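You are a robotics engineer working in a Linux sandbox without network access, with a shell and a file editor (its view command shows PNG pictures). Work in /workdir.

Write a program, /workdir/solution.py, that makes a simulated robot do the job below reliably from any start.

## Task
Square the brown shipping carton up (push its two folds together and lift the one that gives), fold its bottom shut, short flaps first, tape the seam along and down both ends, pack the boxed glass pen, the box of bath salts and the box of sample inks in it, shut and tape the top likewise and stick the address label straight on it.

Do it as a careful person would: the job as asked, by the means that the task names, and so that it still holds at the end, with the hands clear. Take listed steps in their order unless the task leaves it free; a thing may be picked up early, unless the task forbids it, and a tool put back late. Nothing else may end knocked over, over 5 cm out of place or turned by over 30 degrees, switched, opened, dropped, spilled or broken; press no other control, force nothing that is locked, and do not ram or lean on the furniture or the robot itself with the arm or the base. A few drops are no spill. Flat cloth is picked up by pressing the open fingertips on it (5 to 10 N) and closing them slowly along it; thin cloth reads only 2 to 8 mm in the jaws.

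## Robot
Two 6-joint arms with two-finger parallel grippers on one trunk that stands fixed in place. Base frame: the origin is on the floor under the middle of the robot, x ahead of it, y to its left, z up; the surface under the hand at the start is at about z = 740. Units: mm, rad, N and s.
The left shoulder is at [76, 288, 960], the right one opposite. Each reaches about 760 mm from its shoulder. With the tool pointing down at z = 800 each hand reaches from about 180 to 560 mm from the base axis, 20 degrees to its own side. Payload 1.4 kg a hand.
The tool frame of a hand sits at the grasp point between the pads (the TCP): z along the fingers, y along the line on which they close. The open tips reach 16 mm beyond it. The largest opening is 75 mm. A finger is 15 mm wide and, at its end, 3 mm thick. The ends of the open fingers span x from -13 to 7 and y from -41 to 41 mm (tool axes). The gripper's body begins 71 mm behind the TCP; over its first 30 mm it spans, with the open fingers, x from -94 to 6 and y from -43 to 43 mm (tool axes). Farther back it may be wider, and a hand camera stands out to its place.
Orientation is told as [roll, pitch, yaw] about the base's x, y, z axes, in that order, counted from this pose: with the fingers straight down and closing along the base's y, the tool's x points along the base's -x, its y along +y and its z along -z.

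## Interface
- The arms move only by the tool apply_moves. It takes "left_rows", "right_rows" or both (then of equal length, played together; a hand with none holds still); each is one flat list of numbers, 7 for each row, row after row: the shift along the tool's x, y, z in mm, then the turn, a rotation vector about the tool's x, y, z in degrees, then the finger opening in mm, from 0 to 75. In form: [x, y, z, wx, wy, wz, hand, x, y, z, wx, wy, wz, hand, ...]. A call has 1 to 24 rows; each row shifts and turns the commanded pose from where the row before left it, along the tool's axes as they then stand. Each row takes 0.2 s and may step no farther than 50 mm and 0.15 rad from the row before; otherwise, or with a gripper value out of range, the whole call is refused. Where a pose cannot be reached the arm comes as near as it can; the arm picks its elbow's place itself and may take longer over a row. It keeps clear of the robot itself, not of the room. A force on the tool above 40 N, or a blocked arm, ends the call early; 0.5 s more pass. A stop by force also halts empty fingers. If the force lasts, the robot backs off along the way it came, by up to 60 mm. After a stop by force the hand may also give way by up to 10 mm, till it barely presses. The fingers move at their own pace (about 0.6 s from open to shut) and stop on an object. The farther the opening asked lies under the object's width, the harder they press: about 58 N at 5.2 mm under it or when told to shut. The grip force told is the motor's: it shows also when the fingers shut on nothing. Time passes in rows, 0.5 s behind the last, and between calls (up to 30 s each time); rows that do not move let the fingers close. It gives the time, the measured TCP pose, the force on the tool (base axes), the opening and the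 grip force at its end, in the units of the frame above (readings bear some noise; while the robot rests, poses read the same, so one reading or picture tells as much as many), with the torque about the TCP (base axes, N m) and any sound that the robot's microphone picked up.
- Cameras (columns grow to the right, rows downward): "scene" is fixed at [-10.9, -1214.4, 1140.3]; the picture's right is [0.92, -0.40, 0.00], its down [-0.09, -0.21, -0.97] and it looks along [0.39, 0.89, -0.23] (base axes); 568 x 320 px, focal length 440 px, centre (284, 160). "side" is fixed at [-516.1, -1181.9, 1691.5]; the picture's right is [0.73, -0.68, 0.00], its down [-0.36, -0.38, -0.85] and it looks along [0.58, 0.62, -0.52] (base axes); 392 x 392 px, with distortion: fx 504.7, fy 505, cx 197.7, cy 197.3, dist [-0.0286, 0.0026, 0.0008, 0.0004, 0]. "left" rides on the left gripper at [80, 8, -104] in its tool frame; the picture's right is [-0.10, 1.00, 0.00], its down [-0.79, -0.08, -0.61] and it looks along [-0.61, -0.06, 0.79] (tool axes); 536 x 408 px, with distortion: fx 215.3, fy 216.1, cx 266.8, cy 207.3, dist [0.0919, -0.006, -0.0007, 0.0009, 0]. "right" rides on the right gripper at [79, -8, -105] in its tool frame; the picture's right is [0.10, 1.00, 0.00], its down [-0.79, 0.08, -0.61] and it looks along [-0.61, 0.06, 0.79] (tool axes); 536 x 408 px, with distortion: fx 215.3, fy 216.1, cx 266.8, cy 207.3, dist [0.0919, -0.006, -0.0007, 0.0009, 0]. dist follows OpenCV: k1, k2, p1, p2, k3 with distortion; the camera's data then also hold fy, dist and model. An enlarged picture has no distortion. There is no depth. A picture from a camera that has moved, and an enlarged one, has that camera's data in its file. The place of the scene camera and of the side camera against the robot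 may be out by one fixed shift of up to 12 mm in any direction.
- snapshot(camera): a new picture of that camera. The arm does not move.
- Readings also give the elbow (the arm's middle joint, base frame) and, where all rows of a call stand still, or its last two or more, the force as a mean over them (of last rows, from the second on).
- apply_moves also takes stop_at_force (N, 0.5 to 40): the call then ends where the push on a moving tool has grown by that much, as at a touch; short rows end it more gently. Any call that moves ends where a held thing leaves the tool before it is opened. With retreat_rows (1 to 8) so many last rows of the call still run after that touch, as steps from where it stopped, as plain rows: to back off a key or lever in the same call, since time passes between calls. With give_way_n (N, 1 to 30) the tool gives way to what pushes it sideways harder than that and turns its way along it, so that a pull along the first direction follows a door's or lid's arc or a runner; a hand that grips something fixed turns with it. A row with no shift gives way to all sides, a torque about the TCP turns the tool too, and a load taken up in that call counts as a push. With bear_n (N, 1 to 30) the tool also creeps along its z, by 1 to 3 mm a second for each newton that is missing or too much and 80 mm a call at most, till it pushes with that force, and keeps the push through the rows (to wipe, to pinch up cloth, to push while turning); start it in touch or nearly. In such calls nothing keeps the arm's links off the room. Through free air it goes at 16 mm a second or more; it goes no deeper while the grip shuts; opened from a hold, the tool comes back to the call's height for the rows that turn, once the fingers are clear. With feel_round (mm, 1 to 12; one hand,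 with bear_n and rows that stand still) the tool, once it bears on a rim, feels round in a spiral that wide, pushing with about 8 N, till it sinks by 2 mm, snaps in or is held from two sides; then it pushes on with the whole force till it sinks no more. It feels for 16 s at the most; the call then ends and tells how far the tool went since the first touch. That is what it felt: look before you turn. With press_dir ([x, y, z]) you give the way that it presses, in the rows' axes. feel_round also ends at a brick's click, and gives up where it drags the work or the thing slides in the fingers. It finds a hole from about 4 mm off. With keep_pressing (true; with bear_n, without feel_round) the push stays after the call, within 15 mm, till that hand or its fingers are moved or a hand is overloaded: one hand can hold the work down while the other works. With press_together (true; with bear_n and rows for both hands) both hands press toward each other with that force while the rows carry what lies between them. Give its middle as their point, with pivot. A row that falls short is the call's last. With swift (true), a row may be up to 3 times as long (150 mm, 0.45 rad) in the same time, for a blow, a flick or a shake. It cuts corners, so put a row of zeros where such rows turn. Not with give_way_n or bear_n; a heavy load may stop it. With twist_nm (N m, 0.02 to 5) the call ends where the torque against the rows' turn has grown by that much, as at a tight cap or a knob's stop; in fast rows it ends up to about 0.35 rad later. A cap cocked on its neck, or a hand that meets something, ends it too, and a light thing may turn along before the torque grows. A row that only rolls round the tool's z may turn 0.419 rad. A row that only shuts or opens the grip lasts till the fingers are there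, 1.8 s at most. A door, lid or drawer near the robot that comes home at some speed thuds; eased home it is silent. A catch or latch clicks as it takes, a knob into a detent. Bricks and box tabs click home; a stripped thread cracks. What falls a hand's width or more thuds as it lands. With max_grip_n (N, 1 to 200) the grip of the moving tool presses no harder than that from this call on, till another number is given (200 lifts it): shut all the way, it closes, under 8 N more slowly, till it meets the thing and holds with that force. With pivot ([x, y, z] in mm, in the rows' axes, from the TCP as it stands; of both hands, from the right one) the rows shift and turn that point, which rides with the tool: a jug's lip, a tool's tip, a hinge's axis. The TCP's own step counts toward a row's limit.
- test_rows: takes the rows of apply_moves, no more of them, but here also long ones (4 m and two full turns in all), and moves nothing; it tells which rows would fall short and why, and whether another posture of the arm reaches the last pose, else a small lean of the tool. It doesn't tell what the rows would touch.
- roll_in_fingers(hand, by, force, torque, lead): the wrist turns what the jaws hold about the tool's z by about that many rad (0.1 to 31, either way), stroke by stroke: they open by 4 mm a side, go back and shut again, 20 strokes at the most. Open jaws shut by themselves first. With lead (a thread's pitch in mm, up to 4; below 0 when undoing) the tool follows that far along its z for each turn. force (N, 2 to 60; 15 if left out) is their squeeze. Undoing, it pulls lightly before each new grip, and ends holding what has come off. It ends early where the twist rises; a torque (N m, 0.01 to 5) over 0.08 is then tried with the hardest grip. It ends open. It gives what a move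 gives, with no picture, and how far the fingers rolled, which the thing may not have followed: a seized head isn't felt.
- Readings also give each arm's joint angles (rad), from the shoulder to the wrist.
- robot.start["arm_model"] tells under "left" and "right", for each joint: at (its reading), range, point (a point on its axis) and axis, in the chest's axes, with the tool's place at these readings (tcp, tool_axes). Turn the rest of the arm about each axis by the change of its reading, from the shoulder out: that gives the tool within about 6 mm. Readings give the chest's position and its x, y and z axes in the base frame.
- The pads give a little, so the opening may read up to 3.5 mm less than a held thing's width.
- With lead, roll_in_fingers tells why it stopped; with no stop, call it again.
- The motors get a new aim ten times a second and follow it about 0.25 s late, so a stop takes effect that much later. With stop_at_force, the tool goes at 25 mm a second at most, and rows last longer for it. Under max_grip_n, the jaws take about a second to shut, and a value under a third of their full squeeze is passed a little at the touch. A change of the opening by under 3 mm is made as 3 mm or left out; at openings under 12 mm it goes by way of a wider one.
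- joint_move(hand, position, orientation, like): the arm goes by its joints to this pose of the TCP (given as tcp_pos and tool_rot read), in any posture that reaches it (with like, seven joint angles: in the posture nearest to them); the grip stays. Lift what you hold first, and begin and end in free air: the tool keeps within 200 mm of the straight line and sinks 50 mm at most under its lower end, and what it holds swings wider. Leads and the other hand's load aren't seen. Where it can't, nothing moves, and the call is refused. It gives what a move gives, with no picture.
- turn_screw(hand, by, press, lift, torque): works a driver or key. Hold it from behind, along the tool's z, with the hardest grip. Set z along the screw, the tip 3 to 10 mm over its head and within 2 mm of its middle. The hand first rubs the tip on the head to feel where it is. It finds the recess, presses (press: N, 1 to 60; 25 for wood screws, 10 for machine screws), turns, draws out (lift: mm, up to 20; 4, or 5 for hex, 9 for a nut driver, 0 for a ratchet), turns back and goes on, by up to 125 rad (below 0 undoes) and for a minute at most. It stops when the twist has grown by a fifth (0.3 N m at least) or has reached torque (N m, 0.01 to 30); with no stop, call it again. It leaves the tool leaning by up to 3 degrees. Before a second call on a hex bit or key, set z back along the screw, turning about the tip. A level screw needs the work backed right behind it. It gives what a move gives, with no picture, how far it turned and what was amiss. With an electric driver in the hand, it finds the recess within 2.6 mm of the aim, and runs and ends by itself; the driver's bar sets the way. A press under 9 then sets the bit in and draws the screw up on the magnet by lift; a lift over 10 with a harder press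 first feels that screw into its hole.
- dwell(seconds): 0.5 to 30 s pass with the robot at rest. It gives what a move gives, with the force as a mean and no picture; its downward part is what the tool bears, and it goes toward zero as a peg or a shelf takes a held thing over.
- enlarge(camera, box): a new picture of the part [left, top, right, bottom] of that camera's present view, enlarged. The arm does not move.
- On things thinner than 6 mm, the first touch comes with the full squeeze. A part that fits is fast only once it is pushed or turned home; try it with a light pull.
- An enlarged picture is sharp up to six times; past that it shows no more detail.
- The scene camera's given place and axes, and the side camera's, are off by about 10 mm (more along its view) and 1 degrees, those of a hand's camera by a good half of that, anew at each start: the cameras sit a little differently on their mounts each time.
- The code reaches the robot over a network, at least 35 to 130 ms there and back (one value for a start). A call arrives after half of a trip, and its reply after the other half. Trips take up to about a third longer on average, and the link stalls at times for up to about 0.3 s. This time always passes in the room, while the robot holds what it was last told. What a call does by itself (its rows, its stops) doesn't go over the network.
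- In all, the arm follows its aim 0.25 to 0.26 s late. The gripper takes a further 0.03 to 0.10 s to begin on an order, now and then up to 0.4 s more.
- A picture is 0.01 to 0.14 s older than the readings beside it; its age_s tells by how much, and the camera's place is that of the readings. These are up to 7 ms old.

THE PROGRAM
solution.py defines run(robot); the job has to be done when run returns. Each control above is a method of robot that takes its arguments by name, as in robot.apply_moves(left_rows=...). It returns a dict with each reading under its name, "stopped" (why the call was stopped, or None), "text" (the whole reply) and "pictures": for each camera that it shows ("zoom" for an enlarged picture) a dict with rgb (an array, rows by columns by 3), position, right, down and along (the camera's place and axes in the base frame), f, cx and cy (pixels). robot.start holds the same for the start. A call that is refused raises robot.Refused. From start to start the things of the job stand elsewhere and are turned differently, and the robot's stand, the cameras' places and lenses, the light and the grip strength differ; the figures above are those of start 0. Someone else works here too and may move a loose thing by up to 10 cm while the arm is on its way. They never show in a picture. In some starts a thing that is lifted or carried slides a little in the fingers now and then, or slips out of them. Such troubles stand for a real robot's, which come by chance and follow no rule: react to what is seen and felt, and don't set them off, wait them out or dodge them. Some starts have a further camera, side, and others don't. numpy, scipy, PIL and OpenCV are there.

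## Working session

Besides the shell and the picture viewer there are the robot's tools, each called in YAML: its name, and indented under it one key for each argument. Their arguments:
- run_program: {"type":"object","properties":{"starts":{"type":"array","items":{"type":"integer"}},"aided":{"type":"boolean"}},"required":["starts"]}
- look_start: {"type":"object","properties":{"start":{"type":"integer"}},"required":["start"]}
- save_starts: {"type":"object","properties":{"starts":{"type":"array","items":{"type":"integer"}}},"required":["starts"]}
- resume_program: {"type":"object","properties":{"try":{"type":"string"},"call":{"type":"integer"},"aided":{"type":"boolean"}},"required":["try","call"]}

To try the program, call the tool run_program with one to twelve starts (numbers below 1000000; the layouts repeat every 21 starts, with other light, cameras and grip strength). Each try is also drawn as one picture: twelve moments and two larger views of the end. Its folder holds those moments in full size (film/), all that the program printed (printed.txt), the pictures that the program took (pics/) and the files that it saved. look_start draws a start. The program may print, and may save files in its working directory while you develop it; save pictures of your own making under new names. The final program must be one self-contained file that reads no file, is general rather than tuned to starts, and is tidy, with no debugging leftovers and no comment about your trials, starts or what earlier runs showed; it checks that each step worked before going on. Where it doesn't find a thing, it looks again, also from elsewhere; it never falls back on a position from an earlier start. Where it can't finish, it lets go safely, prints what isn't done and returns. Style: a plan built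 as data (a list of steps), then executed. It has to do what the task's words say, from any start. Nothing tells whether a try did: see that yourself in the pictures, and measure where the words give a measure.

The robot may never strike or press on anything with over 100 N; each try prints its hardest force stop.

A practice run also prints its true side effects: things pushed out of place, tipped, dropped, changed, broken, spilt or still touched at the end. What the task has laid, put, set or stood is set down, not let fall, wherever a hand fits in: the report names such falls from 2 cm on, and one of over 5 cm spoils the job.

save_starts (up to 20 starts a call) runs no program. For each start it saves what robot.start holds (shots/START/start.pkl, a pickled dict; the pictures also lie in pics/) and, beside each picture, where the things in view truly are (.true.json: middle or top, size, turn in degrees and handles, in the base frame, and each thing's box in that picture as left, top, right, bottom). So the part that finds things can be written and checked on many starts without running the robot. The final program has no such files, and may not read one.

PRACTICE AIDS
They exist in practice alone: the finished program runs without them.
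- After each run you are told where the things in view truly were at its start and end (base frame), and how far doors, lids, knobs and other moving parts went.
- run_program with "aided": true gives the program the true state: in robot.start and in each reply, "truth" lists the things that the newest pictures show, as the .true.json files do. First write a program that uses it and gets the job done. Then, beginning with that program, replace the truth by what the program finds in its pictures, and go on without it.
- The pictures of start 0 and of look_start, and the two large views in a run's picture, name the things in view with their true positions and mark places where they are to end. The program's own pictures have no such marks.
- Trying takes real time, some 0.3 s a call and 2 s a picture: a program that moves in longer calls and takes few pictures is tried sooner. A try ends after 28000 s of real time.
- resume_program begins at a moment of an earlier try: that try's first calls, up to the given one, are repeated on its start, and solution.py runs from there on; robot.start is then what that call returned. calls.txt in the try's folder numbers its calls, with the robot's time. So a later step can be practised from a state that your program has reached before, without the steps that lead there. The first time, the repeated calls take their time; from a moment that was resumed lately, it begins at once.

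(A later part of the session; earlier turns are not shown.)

```bash
cd /workdir; sed -n '/STEP 12/,/STEP 13/p' runs/087_start30/log.txt | cut -c1-190 | head -64
```

```text
360 639s STEP 12 tape the bottom
366 654s   . arrived l[1.9 0.5 3.6] r[-0.4  0.2  3.2] | [486.8, 24.6, 46.2] up-1.00 c88.4 [53,88,48,91] [-1,0,2,1]
367 656s   . borne 0.0 [0.0, 0.0, 0.0] [0.0, 0.0, 0.0] l[-1.5  1.4 -2.6] r[ 0.3 -0.  -1.2] | [489.2, 21.9, 46.3] up-1.00 c88.3 [53,88,48,91] [-1,0,2,1]
368 656s   . borne 0.5 [0.5, -0.5, 0.0] [-0.0, 0.0, 0.0] l[-1.2  0.9 -3.2] r[ 2.3 -0.7 -0.2] | [498.0, 10.7, 44.3] up-1.00 c88.2 [53,88,47,91] [-1,0,2,1]
369 658s   . borne 1.0 [0.9, -0.9, 0.0] [-0.2, 0.2, 0.0] l[ 0.6  0.3 -2.7] r[ 2.  -0.8 -4. ] | [507.8, 0.5, 43.0] up-1.00 c88.2 [53,88,47,91] [-1,0,2,1]
370 659s   . borne 1.5 [0.8, -0.9, 0.0] [-0.3, 0.3, 0.1] l[-0.7  0.5 -2.6] r[ 1.3  1.1 -2. ] | [515.8, -9.3, 42.1] up-1.00 c88.2 [53,88,47,91] [-1,0,2,1]
371 660s   . borne 2.0 [1.0, -1.1, 0.0] [-0.3, 0.4, 0.1] l[-0.   0.8 -2.7] r[ 1.4  1.  -3.1] | [524.6, -19.2, 40.8] up-1.00 c88.2 [53,88,47,91] [-1,0,2,1]
372 661s   . borne 2.5 [1.2, -1.3, 0.0] [-0.3, 0.4, 0.1] l[-0.8  0.9 -2.5] r[ 0.9  0.6 -3.5] | [532.9, -28.8, 39.5] up-1.00 c88.2 [53,88,47,91] [-1,0,2,1]
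373 662s   . borne 3.0 [1.4, -1.6, 0.0] [-0.4, 0.4, 0.1] l[ 0.8 -0.  -2.4] r[ 1.  -1.5 -3.2] | [543.0, -39.7, 38.0] up-1.00 c88.2 [53,88,47,91] [-1,0,2,1]
374 662s   . borne 3.5 [1.3, -1.5, 0.0] [-0.5, 0.5, 0.2] l[ 0.7  1.1 -3.2] r[ 1.6  0.1 -1.2] | [551.3, -49.5, 36.9] up-1.00 c88.2 [53,88,47,91] [-1,0,2,1]
375 664s   . borne 4.0 [1.3, -1.6, 0.0] [-0.5, 0.6, 0.2] l[-0.1  0.9 -2.8] r[ 0.5  0.2 -2.7] | [559.4, -58.2, 35.8] up-1.00 c88.2 [53,88,47,91] [-1,0,2,1]
375 664s   . pushed l[-0.1  0.9 -2.8] r[ 0.5  0.2 -2.7] | [559.4, -58.2, 35.8] up-1.00 c88.2 [53,88,47,91] [-1,0,2,1]
380 673s   seen [561.1, -58.4, 35.4] up-1.00 c88.1 [54,87,47,88] [1,0,2,0] cpu1
380 673s   true [559.6, -58.5, 35.9] up-1.00 c88.2 [53,88,47,91] [-1,0,2,1] 
386 686s   . arrived l[1.  0.7 0.4] r[-0.5  0.9 -0.5] | [559.6, -58.5, 36.0] up-1.00 c88.2 [53,88,47,91] [-1,0,1,1]
387 687s   . borne 0.0 [0.0, 0.0, 0.0] [0.0, 0.0, 0.0] l[-0.1  0.7 -7.8] r[-0.4 -0.6 -2.7] | [560.7, -58.3, 35.7] up-1.00 c88.2 [53,88,47,91] [-1,0,1,1]
388 688s   . borne 0.0 [-0.0, -0.0, 0.4] [0.2, 0.1, 0.0] l[ 0.9  0.2 -3.5] r[-0.4 -0.6 -2.7] | [560.7, -58.6, 35.9] up-1.00 c88.2 [53,88,47,91] [-1,0,1,1]
389 689s   . borne 0.5 [-0.1, -0.1, 0.4] [0.3, 0.2, 0.0] l[ 2.2  0.6 -2.1] r[ 0.2  1.2 -0.2] | [549.8, -66.3, 36.0] up-1.00 c88.2 [53,88,47,91] [0,0,1,1]
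390 690s   . borne 1.0 [-0.2, -0.2, 0.4] [0.1, 0.1, 0.0] l[ -0.3   2.7 -10.3] r[-0.2  2.3 -1.4] | [538.0, -73.8, 36.5] up-1.00 c88.2 [53,88,47,91] [0,0,1,1]
391 691s   . borne 1.0 [-0.3, -0.2, 1.1] [-0.2, -0.1, 0.0] l[-0.4  1.9 -8.7] r[-1.2  1.1 -1.6] | [536.9, -74.8, 36.5] up-1.00 c88.2 [53,88,47,91] [0,0,1,1]
392 692s   . borne 1.0 [-0.4, -0.3, 1.6] [-0.1, -0.1, 0.0] l[-0.2  1.9 -8.1] r[-1.2  1.1 -1.6] | [536.9, -74.8, 36.5] up-1.00 c88.2 [53,88,47,91] [0,0,1,1]
393 693s   . borne 1.0 [-0.5, -0.3, 2.0] [-0.0, -0.0, 0.0] l[-0.2  1.9 -8.5] r[-1.2  1.1 -1.6] | [536.9, -74.8, 36.5] up-1.00 c88.2 [53,88,47,91] [0,0,1,1]
394 694s   . borne 1.5 [-0.6, -0.4, 2.5] [0.1, 0.0, 0.0] l[ 1.5 -1.  12.1] r[-1.9  2.1 -3. ] | [526.0, -84.7, 35.7] up-1.00 c88.2 [53,88,47,91] [0,0,1,1]
395 695s   . borne 1.5 [-0.6, -0.4, 1.7] [0.1, 0.1, 0.0] l[ 1.4 -0.8 10.2] r[-1.9  2.1 -3. ] | [526.0, -84.7, 35.7] up-1.00 c88.2 [53,88,47,91] [0,0,1,1]
396 696s   . borne 1.5 [-0.7, -0.5, 1.1] [0.2, 0.1, 0.0] l[ 1.2 -0.7 10. ] r[-1.9  2.1 -3. ] | [525.7, -84.7, 35.6] up-1.00 c88.2 [53,88,47,91] [0,0,1,1]
397 697s   . borne 1.5 [-0.7, -0.5, 0.5] [0.3, 0.2, 0.0] l[ 1.3 -0.8  9.6] r[-1.9  2.1 -3. ] | [525.8, -84.8, 35.7] up-1.00 c88.2 [53,88,47,91] [0,0,1,1]
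398 698s   . borne 2.0 [-0.7, -0.5, -0.1] [0.4, 0.3, 0.0] l[ 0.1  0.5 -1. ] r[-1.1  2.1 -2.6] | [514.6, -93.6, 36.6] up-1.00 c88.2 [53,88,47,91] [0,0,0,1]
399 699s   . borne 2.5 [-0.8, -0.6, -0.1] [0.3, 0.2, 0.0] l[-0.4  0.3 -2.2] r[-3.2  1.4 -3.5] | [502.4, -104.3, 38.0] up-1.00 c88.2 [53,88,47,91] [0,0,0,1]
400 701s   . borne 3.0 [-0.8, -0.5, -0.1] [0.8, 0.5, 0.1] l[ 0.5  1.8 -2.5] r[-1.5  1.2 -2.5] | [491.4, -112.8, 39.0] up-1.00 c88.2 [53,88,47,91] [0,0,0,1]
401 702s   . borne 3.5 [-0.9, -0.6, -0.1] [0.9, 0.6, 0.1] l[ 1.5  2.7 -3. ] r[-1.   2.5 -1.3] | [480.5, -121.5, 39.5] up-1.00 c88.2 [53,88,47,91] [0,0,0,1]
402 703s   . borne 4.0 [-1.1, -0.8, -0.1] [0.7, 0.5, 0.1] l[ 1.1  2.5 -3.8] r[-1.3  2.  -2.2] | [468.5, -130.6, 39.8] up-1.00 c88.2 [53,88,47,91] [0,0,0,1]
403 704s   . borne 4.0 [-1.3, -0.9, -0.1] [0.7, 0.5, 0.1] l[ 0.3  1.5 -3.8] r[-1.3  2.  -2.2] | [468.5, -130.6, 39.8] up-1.00 c88.2 [53,88,47,91] [0,0,0,1]
403 704s   . pushed l[ 0.3  1.5 -3.8] r[-1.3  2.  -2.2] | [468.5, -130.6, 39.8] up-1.00 c88.2 [53,88,47,91] [0,0,0,1]
408 714s   seen [467.9, -130.4, 39.6] up-1.00 c88.3 [52,87,48,88] [-1,-1,2,1] cpu1
408 714s   true [467.7, -131.1, 39.9] up-1.00 c88.2 [53,88,47,91] [0,0,0,1] 
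416 726s   relook 1 tape gun [ 420.3 -615.5] 35 err [-3.2 -0.1  4.3] -0.3 tilt 0 
425 734s   grasp0 tape gun [ 0.4 -0.6 -0.9] [-0.1 -2.2 -0.4] w 22.0 true-old [ 2.2  2.  -3. ] 0
427 736s   grasp tape gun [-0.2 -0.  -1.7] [-0.1 -1.5 -0. ] w 22.0 true-old [ 0.9  0.7 -3.8] 1
431 745s   grasp tape gun [-0.6  0.1 -1. ] [-0.1 -1.1 -0.1] w 22.0 true-old [ 1.2 -2.7 -1.8] 93
438 754s   . arrived l[-0.4  1.2  1.2] r[ 0.7  2.4 15.2] | [467.6, -131.1, 39.9] up-1.00 c88.2 [53,88,47,91] [0,0,0,1]
441 759s   . roller [138.5, -52.0, 90.0, 0.0, 0.0] [145.3, 7.6, -40.8] l[ 0.6  1.2 -4.1] r[ 3.2  0.9 12.7] | [467.5, -131.2, 39.8] up-1.00 c88.2 [90,90,90,91] [0,0,0,1]
446 764s   . roller [130.5, -52.0, 90.0, 0.0, 0.0] [135.5, 4.4, -43.5] l[ 3.  -3.8 -3.9] r[ 2.1 -0.7  9.5] | [467.5, -131.2, 39.8] up-1.00 c88.2 [90,90,90,91] [0,0,0,1]
447 766s   >>  ['heard: rip']
447 766s   . roller [130.5, -44.0, 90.0, -5.0, 0.0] [120.9, 1.2, -39.1] l[ 4.9 -4.  -2.7] r[-2.7  4.9  4.1] | [462.9, -129.1, 39.8] up-1.00 c88.2 [90,90,90,91] [0,0,0,1]
448 768s   . roller [130.5, -10.0, 90.0, -5.0, 0.0] [119.3, -0.2, -9.6] l[ 5.2 -4.3 -2.4] r[-3.2  5.  -0.8] | [462.3, -128.8, 39.8] up-1.00 c88.2 [90,90,90,91] [0,0,0,1]
449 769s   . roller [130.5, -4.0, 90.0, -5.0, 0.0] [119.3, -0.2, -3.1] l[ 5.2 -4.3 -2.4] r[-2.9  5.  -0.4] | [462.2, -128.8, 39.8] up-1.00 c88.2 [90,90,90,91] [0,0,0,1]
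450 772s   >>  ['heard: rip']
450 772s   . roller [50.0, 12.0, 60.0, -0.9, -6.0] [73.4, -30.1, -11.3] l[ 6.  -5.2 -2.9] r[  6.6 -25.6 -26.9] | [429.1, -98.8, 33.8] up-1.00 c87.6 [90,90,90,91] [0,0,0,1]
452 776s   >>  ['heard: snap']
454 782s   . roller [-100.0, 12.0, 30.0, -0.9, -6.0] [-114.9, -4.4, -20.5] l[-0.2  0.8 -0.4] r[ -5.9   3.2 -23.5] | [384.4, 137.0, 34.3] up-0.99 c88.3 [53,88,52,90] [0,0,0,1]
459 789s   . arrived l[-1.   1.3 -0.3] r[ -6.1   3.3 -22.1] | [441.2, 124.3, 6.6] up-1.00 c87.6 [53,89,53,90] [0,0,0,1]
460 791s   . braced l[-18.7  26.3 -48.2] r[ -6.1   3.3 -22.1] | [409.6, 142.5, 8.2] up-1.00 c90.1 [88,90,70,90] [1,-3,0,1]
461 792s   >>  ['right hand out of reach, approached as far as the arm can: row 1 (row 1: the arm would meet the other arm; short by 5.0 mm and 0.0 rad)']
461 792s PRINT tape the bottom: a move has been stopped short @ tape>tape><genexpr>>roll>straight
471 810s   grasp tape gun [ 0.6 -0.9 -1.6] [ -0.1 -10.5   0. ] w 22.0 true-old [  3.3   3.7 -10.3] 8
477 817s   relook 1 tape gun [ 419.5 -615.6] 37 err [-4.   0.5  3.9] -0.8 tilt 0 
489 838s   seen None cpu6
489 838s   true [408.1, 169.9, 6.9] up-1.00 c88.3 [53,88,53,90] [1,-1,0,1] BAD
489 838s   AID
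494 853s   . arrived l[ 0.8  0.5 -0.4] r[0.5 0.8 0.1] | [408.0, 169.8, 6.9] up-1.00 c88.3 [53,88,53,90] [1,-1,0,2]
495 854s   . borne 0.0 [0.0, 0.0, 0.0] [0.0, 0.0, 0.0] l[-0.3  1.9 -2. ] r[ 1.2 -1.4  0.4] | [407.7, 167.7, 7.9] up-1.00 c88.3 [53,88,53,90] [1,0,0,1]
496 855s   . borne 0.5 [0.1, -0.4, 0.0] [-0.0, 0.3, 0.0] l[ 0.9  1.3 -1. ] r[-0.4 -0.5 -0.1] | [405.8, 154.5, 12.1] up-1.00 c88.3 [53,88,53,90] [1,0,0,1]
497 856s   . borne 1.0 [0.1, -0.6, 0.0] [-0.1, 0.4, 0.0] l[ 1.2  1.2 -1.6] r[-0.3 -0.3 -0.2] | [406.8, 139.7, 16.0] up-1.00 c88.3 [53,88,53,90] [1,0,0,1]
498 857s   . borne 1.5 [0.2, -0.9, 0.0] [-0.1, 0.5, 0.0] l[ 0.5  0.3 -1.8] r[ 0.2 -0.4  0.2] | [410.7, 125.3, 18.6] up-1.00 c88.3 [53,88,53,90] [1,0,0,1]
```

```bash
cd /workdir && cat src/taping.py
```

```text
# ----------------------------------------------------------------------------------------------------------------------
# Taping a seam
# ----------------------------------------------------------------------------------------------------------------------

ROLLER, ROLLER_RADIUS = np.array([142, -49.5, 0]), 12.0
WALL_REACH, TAIL = LENGTH / 2 + BOARD + ROLLER_RADIUS, 44.0
DRAG = 0.9                                                        # N with which the running tape holds the gun back
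Strip = namedtuple("Strip", "seam grasp start hold brace slopes")


def gun_at(seam, along_it, above, slope):
    """The gun's frame with its roller's axle at a place by the seam and its handle raised by a slope in degrees."""
    turned = seam[:3, :3] @ axes(-Y, X) @ rot(Z, -slope)
    return pose(apply(seam, [along_it, 0, above]) - turned @ ROLLER, turned)


def blade_reach(slope):
    """Where along the seam the roller is when the gun leans on the left wall with its blade."""
    return -LENGTH / 2 - BOARD - max(ROLLER_RADIUS, 25.5 * np.sin(np.radians(slope)) - 10 * np.cos(np.radians(slope)))


STATIONS = [(WALL_REACH + 30, -TAIL), (WALL_REACH, -TAIL), (WALL_REACH, 0), (100, 12), (50, 12),
            (0, 12), (-50, 12), (-100, 12), (-WALL_REACH, 0), (-WALL_REACH, -TAIL), (blade_reach(50), -TAIL)]


class Taping:
    """The right hand draws the gun up the right wall, along the seam and down the left wall; the left holds the carton."""

    def __init__(self, rig, hands):
        self.rig, self.hands = rig, hands

    def plan(self, shut, grasp):
        """How to tape this carton with the gun in this grasp, or None."""
        rig, seam = self.rig, seam_of(shut)
        scene = dict(ignore=("carton", "table"), touched=[shut.boxes()] * 5, thrust=-15 * Z)
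        slopes = np.arange(0, 91, 10)
        layers = [[gun_at(seam, *station, slope) @ grasp for slope in slopes] for station in STATIONS]
        costs, best = np.zeros((len(STATIONS), len(slopes))), None
        costs[:3, :-1] = costs[3, :-3] = costs[10, slopes != 50] = np.inf
        for finish in slopes[2:5]:
            costs[7:10] = np.where(slopes == finish, 0, np.inf)
            gun = rig.plan(rig.right, layers, costs, np.abs(slopes[:, None] - slopes) <= 30, ignore=("carton", "arm"), grip=22)
            if gun is None:
                continue
            for spot in ([-40, 0, 0], [-50, 30, 0], [-50, 62, 0]):
                points = apply(seam, spot) + np.outer([25, 0, 0, 0, 0], Z)
                with rig.right.supposing(push=rig.right.bend_for(gun.qs[7], -5 * Z - DRAG * seam[:3, 0], apply(inv(grasp), ROLLER))):
                    brace = rig.plan(rig.left, **fingertip_layers(points, np.tile(Z, (5, 1)), 52), **scene, others=gun.qs[[7, 7, 8, 9, 10]], grip=0)
                if brace and (best is None or gun.cost + brace.cost + spot[1] / 10 < best[0]):
                    best = gun.cost + brace.cost + spot[1] / 10, gun, brace
        if best is None:
            return None
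        _, gun, brace = best
        turns, links, leans = paired_turns([0, 180], np.arange(-56, 57, 8))
        faces = np.array([seam @ pose([-55, 0, above], axes(-Y, X)) for above in (60, 30, 0, 0, 28)])
        hold = rig.plan(rig.left, faces[:, None] @ touching(0 * Y, Y, turns), ((np.abs(leans) - 40) / 25) ** 2, links, **scene,
                        others=gun.qs[[0, 0, 2, 4, 4]], grip=75)
        return hold and Strip(seam, grasp, gun.qs[0], hold, brace, slopes[gun.picks])

    def roll(self, seam, grasp, keys, **options):
        """Takes the roller through places, each with the gun's slope and its push along the seam and upward.

        Gives where the roller has got to, by the seam."""
        arm, at = self.rig.right, apply(inv(grasp), ROLLER)
        self.rig.straight({arm: [gun_at(seam, *key[:3]) @ grasp for key in keys]},
                          {arm: [seam[:3, :3] @ [key[3], 0, key[4]] for key in keys]}, at=at, **{"step": 8, **options})
        self.note("roller", keys[-1], apply(inv(seam) @ arm.tool, at))
        return apply(inv(seam) @ arm.tool, at)

    def stick(self, roll):
        """Presses the roller on the right wall until tape is heard to come off the roll. Gives the push that it took."""
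        for push in (-5, -6.5, -8):
            self.rig.heard = ""
            roll([(WALL_REACH, -TAIL - 8, 90, push, 0), (WALL_REACH, -TAIL, 90, push, 0)], rows=4)
            if "rip" in self.rig.heard:
                return push
        raise Trouble("the tape does not stick")

    def tape(self, strip, shut):
        rig, (seam, grasp, _, hold, brace, slopes) = self.rig, strip
        left, right, lengthwise = rig.left, rig.right, seam[:3, 0]
        roll = partial(self.roll, seam, grasp)
        self.hands.expect(shut)
        self.hands.go_to({left: hold}, {left: 75})
        rig.straight({left: [hold.poses[1], blend(hold.poses[1], hold.poses[2], 0.5), hold.poses[2]]}, {left: np.outer([-2, -8, -14], Z)}, rows=4)
        self.hands.place_carton(shut)
        rig.fingers({left: 44})

        roll([(WALL_REACH + 8, -TAIL - 8, 90, 0, 0)])
        rig.settle(right, at=apply(inv(grasp), ROLLER))
        rig.straight({left: hold.poses[2]}, {left: -15 * Z + 2.5 * lengthwise}, rows=2)
        roll([(WALL_REACH, -TAIL - 8, 90, 0, 0)], rows=3)
        push = self.stick(roll)
        roll([(WALL_REACH, -10, 90, push, 0)], step=5)
        for above in (-4, 0, 4, 8, 12):
            reached = roll([(WALL_REACH, above, 90, push, 0)], rows=2)[0]
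            if reached < WALL_REACH - 11:
                break
        on_top = [(min(along_it, reached), above, slope, -DRAG, -6) for (along_it, above), slope in zip(STATIONS[3:8], slopes[3:8])]
        roll(on_top[:2], rows=4)
        rig.straight({left: hold.poses[3:]}, rows=3)
        rig.park(left)
        roll(on_top[2:])

        slope = slopes[9]
        self.hands.go_to({left: brace})
        rig.straight({left: brace.poses[[1, 1]]}, {left: [0 * Z, -15 * Z - 2 * lengthwise]}, rows=4)
        self.note("braced")
        if not any(roll([(along_it, 12, slope, -2 * DRAG, -4.5)], rows=2)[2] < 3 for along_it in range(-108, -160, -5)):
            raise Trouble("the roller does not go over the carton's edge")
        above = next((above for above in (-8, -14, -20) if roll([(-WALL_REACH, above, slope, 1, 0)], rows=2)[2] < -6), -26)
        roll([(-WALL_REACH, above - 3, slope, 5, 0), (-WALL_REACH, above - 10, slope, 5, 0)], rows=4)
        roll([(-WALL_REACH, -TAIL - 4, slope, 5, 0)], step=5)
        rig.heard = ""
        for slope in (46, 52, 58):
            roll([(blade_reach(slope), -TAIL - 4, slope, 3, 0)], degrees=3)
            if "snap" in rig.heard:
                break
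        roll([(blade_reach(slope) - 8, -TAIL - 4, slope, 0, 0)], rows=3)
        rig.straight({left: brace.poses[[1, 0]]}, rows=3)
        rig.park(left)
        for off in (40, 80, 130):
            if "snap" not in rig.heard:
                roll([(-WALL_REACH - off, -TAIL - 4, 72, 0, 0)], degrees=4)
        rig.straight({right: shifted(right.target, 70 * Z - 25 * lengthwise)})
```

```bash
cd /workdir && cat src/sight.py
```

```text
# ----------------------------------------------------------------------------------------------------------------------
# Finding things in pictures
# ----------------------------------------------------------------------------------------------------------------------

TABLE_SIZE = np.array([700.0, 1300])
AREAS = [("left", (250, 550), (-50, 420)), ("left", (450, 780), (-120, 380)), ("right", (250, 600), (-780, -420)),
         ("right", (450, 800), (-780, -250)), ("right", (250, 700), (-450, 0))]


def steps_across(picture, image, frames, length):
    """For each frame, by how much an image of the table grows across a line along the frame's y, summed along that line."""
    points = frames[:, None] @ np.array([[side, y, 0, 1] for side in (-7, 7) for y in np.linspace(0, length, 60)])[..., None]
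    points = points[..., :3, 0].reshape(len(frames), 2, -1, 3)
    steps = np.diff(sample(cv2.blur(image, (3, 3)), picture.pixels(points)), axis=1)[:, 0]
    return (np.clip(steps, -0.1, 0.1) * picture.shows(points).all(axis=1)).sum(axis=1)


def find_table(pictures, nearest):
    """The frame at the near right corner of the table, on which something lies at this distance ahead."""
    fronts = np.array([flat(x, -250, yaw) @ pose(-650 * Y) for x in np.arange(120, nearest + 25, 4) for yaw in np.arange(-4, 4.1, 0.8)])
    front = fronts[sum(steps_across(picture, picture.like("grey") / 4, fronts, 1200) for picture in pictures).argmax()]
    corners = np.array([front @ pose(Y * y) for y in np.arange(-160, 161, 5)])
    sides = sum(np.abs(steps_across(picture, channel, corners @ flat(0, y, -90, 0), 600)) for picture in pictures
                for channel in np.moveaxis(np.log(picture.colour), -1, 0) for y in (0, TABLE_SIZE[1]))
    return corners[sides.argmax()]


def board_face(frame):
    return [Box(frame @ pose(r=rot(Y, 28)), [0, -210, 0], [3, 210, 300])]


def find_board(pictures, table):
    """The frame in the middle of the foot of the board with the instructions, or None."""
    frames = [nudged(table, [450, TABLE_SIZE[1] / 2, yaw]) for yaw in (-6, 0, 6)]
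    frame = sweep(pictures[::2], "white", board_face, frames, 180, 15)
    fit = fit_outline(pictures, "white", lambda x: board_face(nudged(frame, x)), [15, 15, 5], searches=(12, 6, 3))
    return nudged(frame, fit.x) if fit.share > 0.5 and fit.count > 100 else None


def room_boxes(table, board):
    """The board with its stand, and the wall beyond the table's left edge."""
    return [Box(board @ pose(r=rot(Y, 28)), [-6, -218, -20], [40, 218, 310]), Box(board, [90, -218, 0], [300, 218, 200]),
            Box(table, [-600, TABLE_SIZE[1] + 70, -700], [900, 1700, 1300])]


def best_views(pictures, points, count=2):
    """The pictures that show most of these points from nearest."""
    def worth(picture):
        return picture.shows(points).mean() ** 2 / np.linalg.norm(points.mean(axis=0) - picture.frame[:3, 3])
    return [picture for picture in sorted(pictures, key=worth, reverse=True)[:count] if worth(picture) > 0]


def refined(thing, pictures, frame, others=()):
    """Where a thing lies that is expected within 15 mm of a frame, or None. It may seem a little raised, as the arms sag."""
    pictures = best_views(pictures, np.vstack([box.corners() for box in thing.marks(frame)[-2:]]))
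    if not pictures:
        return None
    frame = sweep(pictures, thing.colour, thing.marks, [nudged(frame, [0, 0, yaw]) for yaw in (0, -5, 5, -10, 10)], 12, 4)
    fit = fit_outline(pictures, thing.colour, lambda x: thing.marks(frame @ twist(x)), [15, 15, 5, 1, 1, 10],
                      [*others, *thing.shades(frame)], (12, 9, 5, 3))
    sure = fit.share > 0.72 and fit.count > 20 and fit.spread[:2].max() < 6 and fit.spread[5] < 2.5
    return frame @ twist(fit.x * [1, 1, 1, 0, 0, 1]) if sure else None


def found_near(thing, pictures, frame, reach, others=()):
    """Where a thing lies that may be turned in any way, within so many mm of a frame, or None."""
    views = best_views(pictures, frame[:3, 3] + SIGNS * [reach, reach, 0], 3)
    frame = sweep(views, thing.colour, thing.marks, [nudged(frame, [0, 0, yaw]) for yaw in thing.yaws], reach, 10)
    return refined(thing, pictures, frame, others)


def fit_grasp(picture, thing, grasp):
    """The grasp, near to this one, in which a hand's picture shows the thing that it holds; or None."""
    for _ in range(2):
        frame = picture.tool @ inv(grasp)
        fit = fit_outline([picture], thing.colour, lambda x: thing.marks(frame @ grasp @ twist(x) @ inv(grasp)),
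                          [4, 1, 4, 0.5, 2.5, 0.5], thing.shades(frame), (7, 4, 3))
        grasp = grasp @ inv(twist(fit.x))
    return grasp if fit.share > 0.8 and fit.count > 12 else None


def patches(picture, colour, height, others):
    """The patches of a colour that may be things with their tops at this height, as their numbers of pixels and their middles."""
    mask = (picture.like(colour) > (0.85 if colour == "white" else 0.6)) & ~picture.hidden
    _, _, stats, middles = cv2.connectedComponentsWithStats(mask.astype(np.uint8))
    counts, middles, eye = stats[:, cv2.CC_STAT_AREA], picture.on_plane(np.nan_to_num(middles), height), picture.frame[:3, 3]
    areas = counts * (((middles - eye) @ picture.frame[:3, 2]) / picture.focal[0]) ** 2
    good = (counts > 50) & (areas > 700) & (areas < 22000) & np.all([box.entry(eye, middles - eye) > 1.3 for box in others], axis=0)
    return list(zip(counts[good], middles[good]))


def varied(carton, x):
    """The carton shifted on the table, turned, sheared and with its flaps bent, by the numbers in x."""
    result = carton.copy(corner=carton.corner + x[3]).at(carton.site + x[:3])
    result.flaps = {flap: angle + by for (flap, angle), by in zip(carton.flaps.items(), x[4:])}
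    return result


def fit_carton(pictures, carton, others):
    """Lays the carton's outline on pictures. Gives the carton and the fit."""
    loose = 4.0 if carton.corner > 8 else 0.1
    spread = [15, 15, 6, 2 * loose, *(loose if angle < 70 else 0.1 for angle in carton.flaps.values())]
    fit = fit_outline(pictures, "card", lambda x: varied(carton, x).boxes(), spread, others)
    return varied(carton, fit.x), fit


def flap_angle(pictures, carton, flap, expected):
    """The angle at which the free edges of a flap lie best on edges in the pictures, and whether they show well there."""
    angles, half = np.arange(-20, 111, 1.5), (WIDTH if flap[0] in SHORT_WALLS else LENGTH) / 2 - 3
    rim = [[x, 0, FLAP] for x in np.linspace(6 - half, half - 6, 14)] + [[x, 0, z] for x in (-half, half) for z in np.linspace(30, FLAP - 4, 7)]
    points, onward = np.array([[apply(carton.flap(*flap, angle), rim + step) for angle in angles] for step in (0 * Z, np.repeat([X, Z], 14, axis=0))])
    others, scores = [box for name, box in carton.panels().items() if name != flap], 0
    for picture in pictures:
        eye, pixels = picture.frame[:3, 3], picture.pixels(points)
        shown = picture.shows(points) & ~np.any([box.entry(eye, points - eye) < 0.98 for box in others], axis=0)
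        across = unit(picture.pixels(onward) - pixels)[..., None, ::-1] * [-1, 1]
        profiles = sample(cv2.GaussianBlur(picture.brightness, (0, 0), 0.7), pixels[..., None, :] + np.c_[-3:4] * across)
        scores += np.where(shown, np.minimum(np.abs(np.diff(profiles)).max(axis=-1) / 0.3, 1), 0.33).mean(axis=1) / len(pictures)
    best = (gaussian_filter1d(scores, 1) + 0.05 * np.exp(-((angles - expected) / 10) ** 2)).argmax()
    return angles[best], scores[best] > 0.42


class Sight:
    """Finds the things on the table, and the carton, with the hands' cameras."""

    def __init__(self, rig):
        self.rig, self.table = rig, None

    def on_table(self, points, margin=0.0):
        local = apply(inv(self.table), points)[..., :2]
        return ((local > margin) & (local < TABLE_SIZE - margin)).all(axis=-1)

    def place(self, thing, frame):
        thing.frame = frame
        self.rig.obstacles[thing.name] = thing.boxes(frame)

    def scan(self, hand, xs, ys):
        """A picture of a part of the table."""
        points = np.array([[x, y, TABLE + 20] for x in np.linspace(*xs, 4) for y in np.linspace(*ys, 4)])
        return self.rig.watch(getattr(self.rig, hand), points, (280, 480), (45, 90))

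    def spot(self, thing, pictures):
        """Searches pictures for a thing anywhere on the table. Gives its frame, or None."""
        found = [patch for picture in pictures for patch in patches(picture, thing.colour, TABLE + thing.size[2], self.rig.obstacles["room"])]
        tried = []
        for _, near in sorted(found, key=lambda patch: -patch[0]):
            if len(tried) < 5 and self.on_table(near, -30) and all(np.linalg.norm(near - place) > 50 for place in tried):
                tried.append(near)
                frame = found_near(thing, pictures, thing.lying(*near[:2], 0), max(0.35 * thing.size[0], 50), self.rig.besides(thing.name, "unseen"))
                if frame is not None:
                    return frame
        return None

    def search(self, thing, pictures=()):
        """Finds a thing in these pictures or else in new ones, first of the place where it was."""
        areas = AREAS * 2
        if thing.frame is not None:
            x, y = thing.frame[:2, 3]
            areas = [("left" if y > -100 else "right", (x - 130, x + 130), (y - 130, y + 130))] * 2 + AREAS
        frame = self.spot(thing, pictures)
        if frame is None:
            frame = first((self.spot(thing, [self.scan(*area)]) for area in areas), f"the {thing.name} is not found")
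        self.place(thing, frame)

    def relook(self, arm, thing):
        """Looks at a thing from where the hand is. Tells whether it lies where it was thought to."""
        before, pictures = thing.frame, [self.rig.look(arm)]
        frame = refined(thing, pictures, thing.lying(*before[:2, 3], heading(before[:, 0])), self.rig.besides(thing.name, "unseen"))
        if frame is None:
            self.search(thing, pictures)
        else:
            self.place(thing, frame)
        distance, angle = gap(before, thing.frame)
        return frame is not None and distance < 7 and angle < 5

    def inspect(self, arm, thing):
        """Looks at a thing from above."""
        self.rig.watch(arm, thing.marks(thing.frame)[0].corners(), (150, 230), (55, 85))
        self.relook(arm, thing)

    def grasp_of(self, arm, thing):
        """How the hand's camera sees it hold a thing, or None."""
        picture, grasp = self.rig.look(arm), thing.grasp if thing.seen_grasp is None else thing.seen_grasp
        found = fit_grasp(picture, thing, grasp)
        if found is None and thing.seen_grasp is not None:
            frames = [picture.tool @ pose(r=rot(Y, angle)) @ inv(grasp) for angle in (0, -6, 6, -12, 12, -20, 20)]
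            frame = sweep([picture], thing.colour, thing.marks, frames, 21, 3, picture.tool[:3, [0, 2]].T)
            found = fit_grasp(picture, thing, inv(frame) @ picture.tool)
        return found

    def carton_in(self, pictures, guesses):
        """The carton as these pictures show it, or None. It is taken to be much like one of the guesses."""
        others, best = self.rig.besides("carton"), (0.7, None)
        for reach, step, yaws in ((20, 5, range(-6, 7, 3)), (140, 14, range(-42, 43, 7))):
            for guess in guesses:
                frames = [guess.at(guess.site + [0, 0, yaw]).frame for yaw in yaws]
                frame = sweep(pictures, "card", lambda frame: guess.copy(frame).boxes(), frames, reach, step)
                carton, fit = fit_carton(pictures, guess.copy(frame), others)
                if fit.count > 60 and fit.share > best[0]:
                    best = fit.share, carton
                if best[0] > 0.88:
                    break
            if best[1]:
                return best[1]
        return None

    def measure(self, guesses, flaps=()):
        """Finds the carton, and the angles of these flaps, in a picture of each hand's camera."""
        found = None
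        for farther in (0, 50, 110):
            pictures = [self.rig.watch(arm, guesses[0].corners(), (290 + farther, 400 + farther), (40, 75)) for arm in self.rig.arms]
            carton = self.carton_in(pictures, guesses)
            if carton:
                found, sure = carton, {}
                for flap in flaps:
                    carton.flaps[flap], sure[flap] = flap_angle(pictures, carton, flap, guesses[0].flaps[flap])
                if all(sure.values()):
                    break
        return first([found], "the carton is not found")

    def taped(self, carton):
        """Whether tape, which is redder than the card, runs along the whole seam and down both ends."""
        seam = seam_of(carton)
        for arm in self.rig.arms:
            end = -arm.side * (LENGTH / 2 + BOARD)
            stations = np.array([[x, 0, 0] for x in np.linspace(0, 0.92 * end, 6)] + [[end, 0, -z] for z in (12, 20, 28)])
            points = apply(seam, stations + np.multiply.outer([-7, 7, -48, 48], Y)[:, None])
            bearing, seen = heading(seam[:3, 0] * end), np.zeros(len(stations), bool)
            for elevations, swing in (((25, 48), 45), ((45, 62), 35), ((15, 35), 65), ((30, 70), 70)):
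                picture = self.rig.watch(arm, points[:, 2:].reshape(-1, 3), (190, 330), elevations, (bearing - swing, bearing + swing))
                redness = sample(cv2.blur(picture.tint[..., 0], (3, 3)), picture.pixels(points))
                seen |= picture.shows(points).all(axis=0) & (redness[:2].min(axis=0) > redness[2:].mean(axis=0) + 0.045)
                if seen.all():
                    break
            if seen.sum() < len(seen) - 1:
                return False
        return True

    def inside(self, arm, thing, carton):
        """Whether a thing shows through the carton's opening."""
        picture, mouth = self.rig.look(arm), seam_of(carton)
        v, u = np.nonzero((picture.like(thing.colour) > 0.5) & ~picture.hidden)
        if len(u) < 150:
            return False
        places = apply(inv(mouth), picture.on_plane(np.column_stack([u, v]), thing.frame[2, 3] + thing.size[2] / 2))
        return (np.abs(places[:, :2]) < [LENGTH / 2, WIDTH / 2]).all(axis=1).sum() > 150
```

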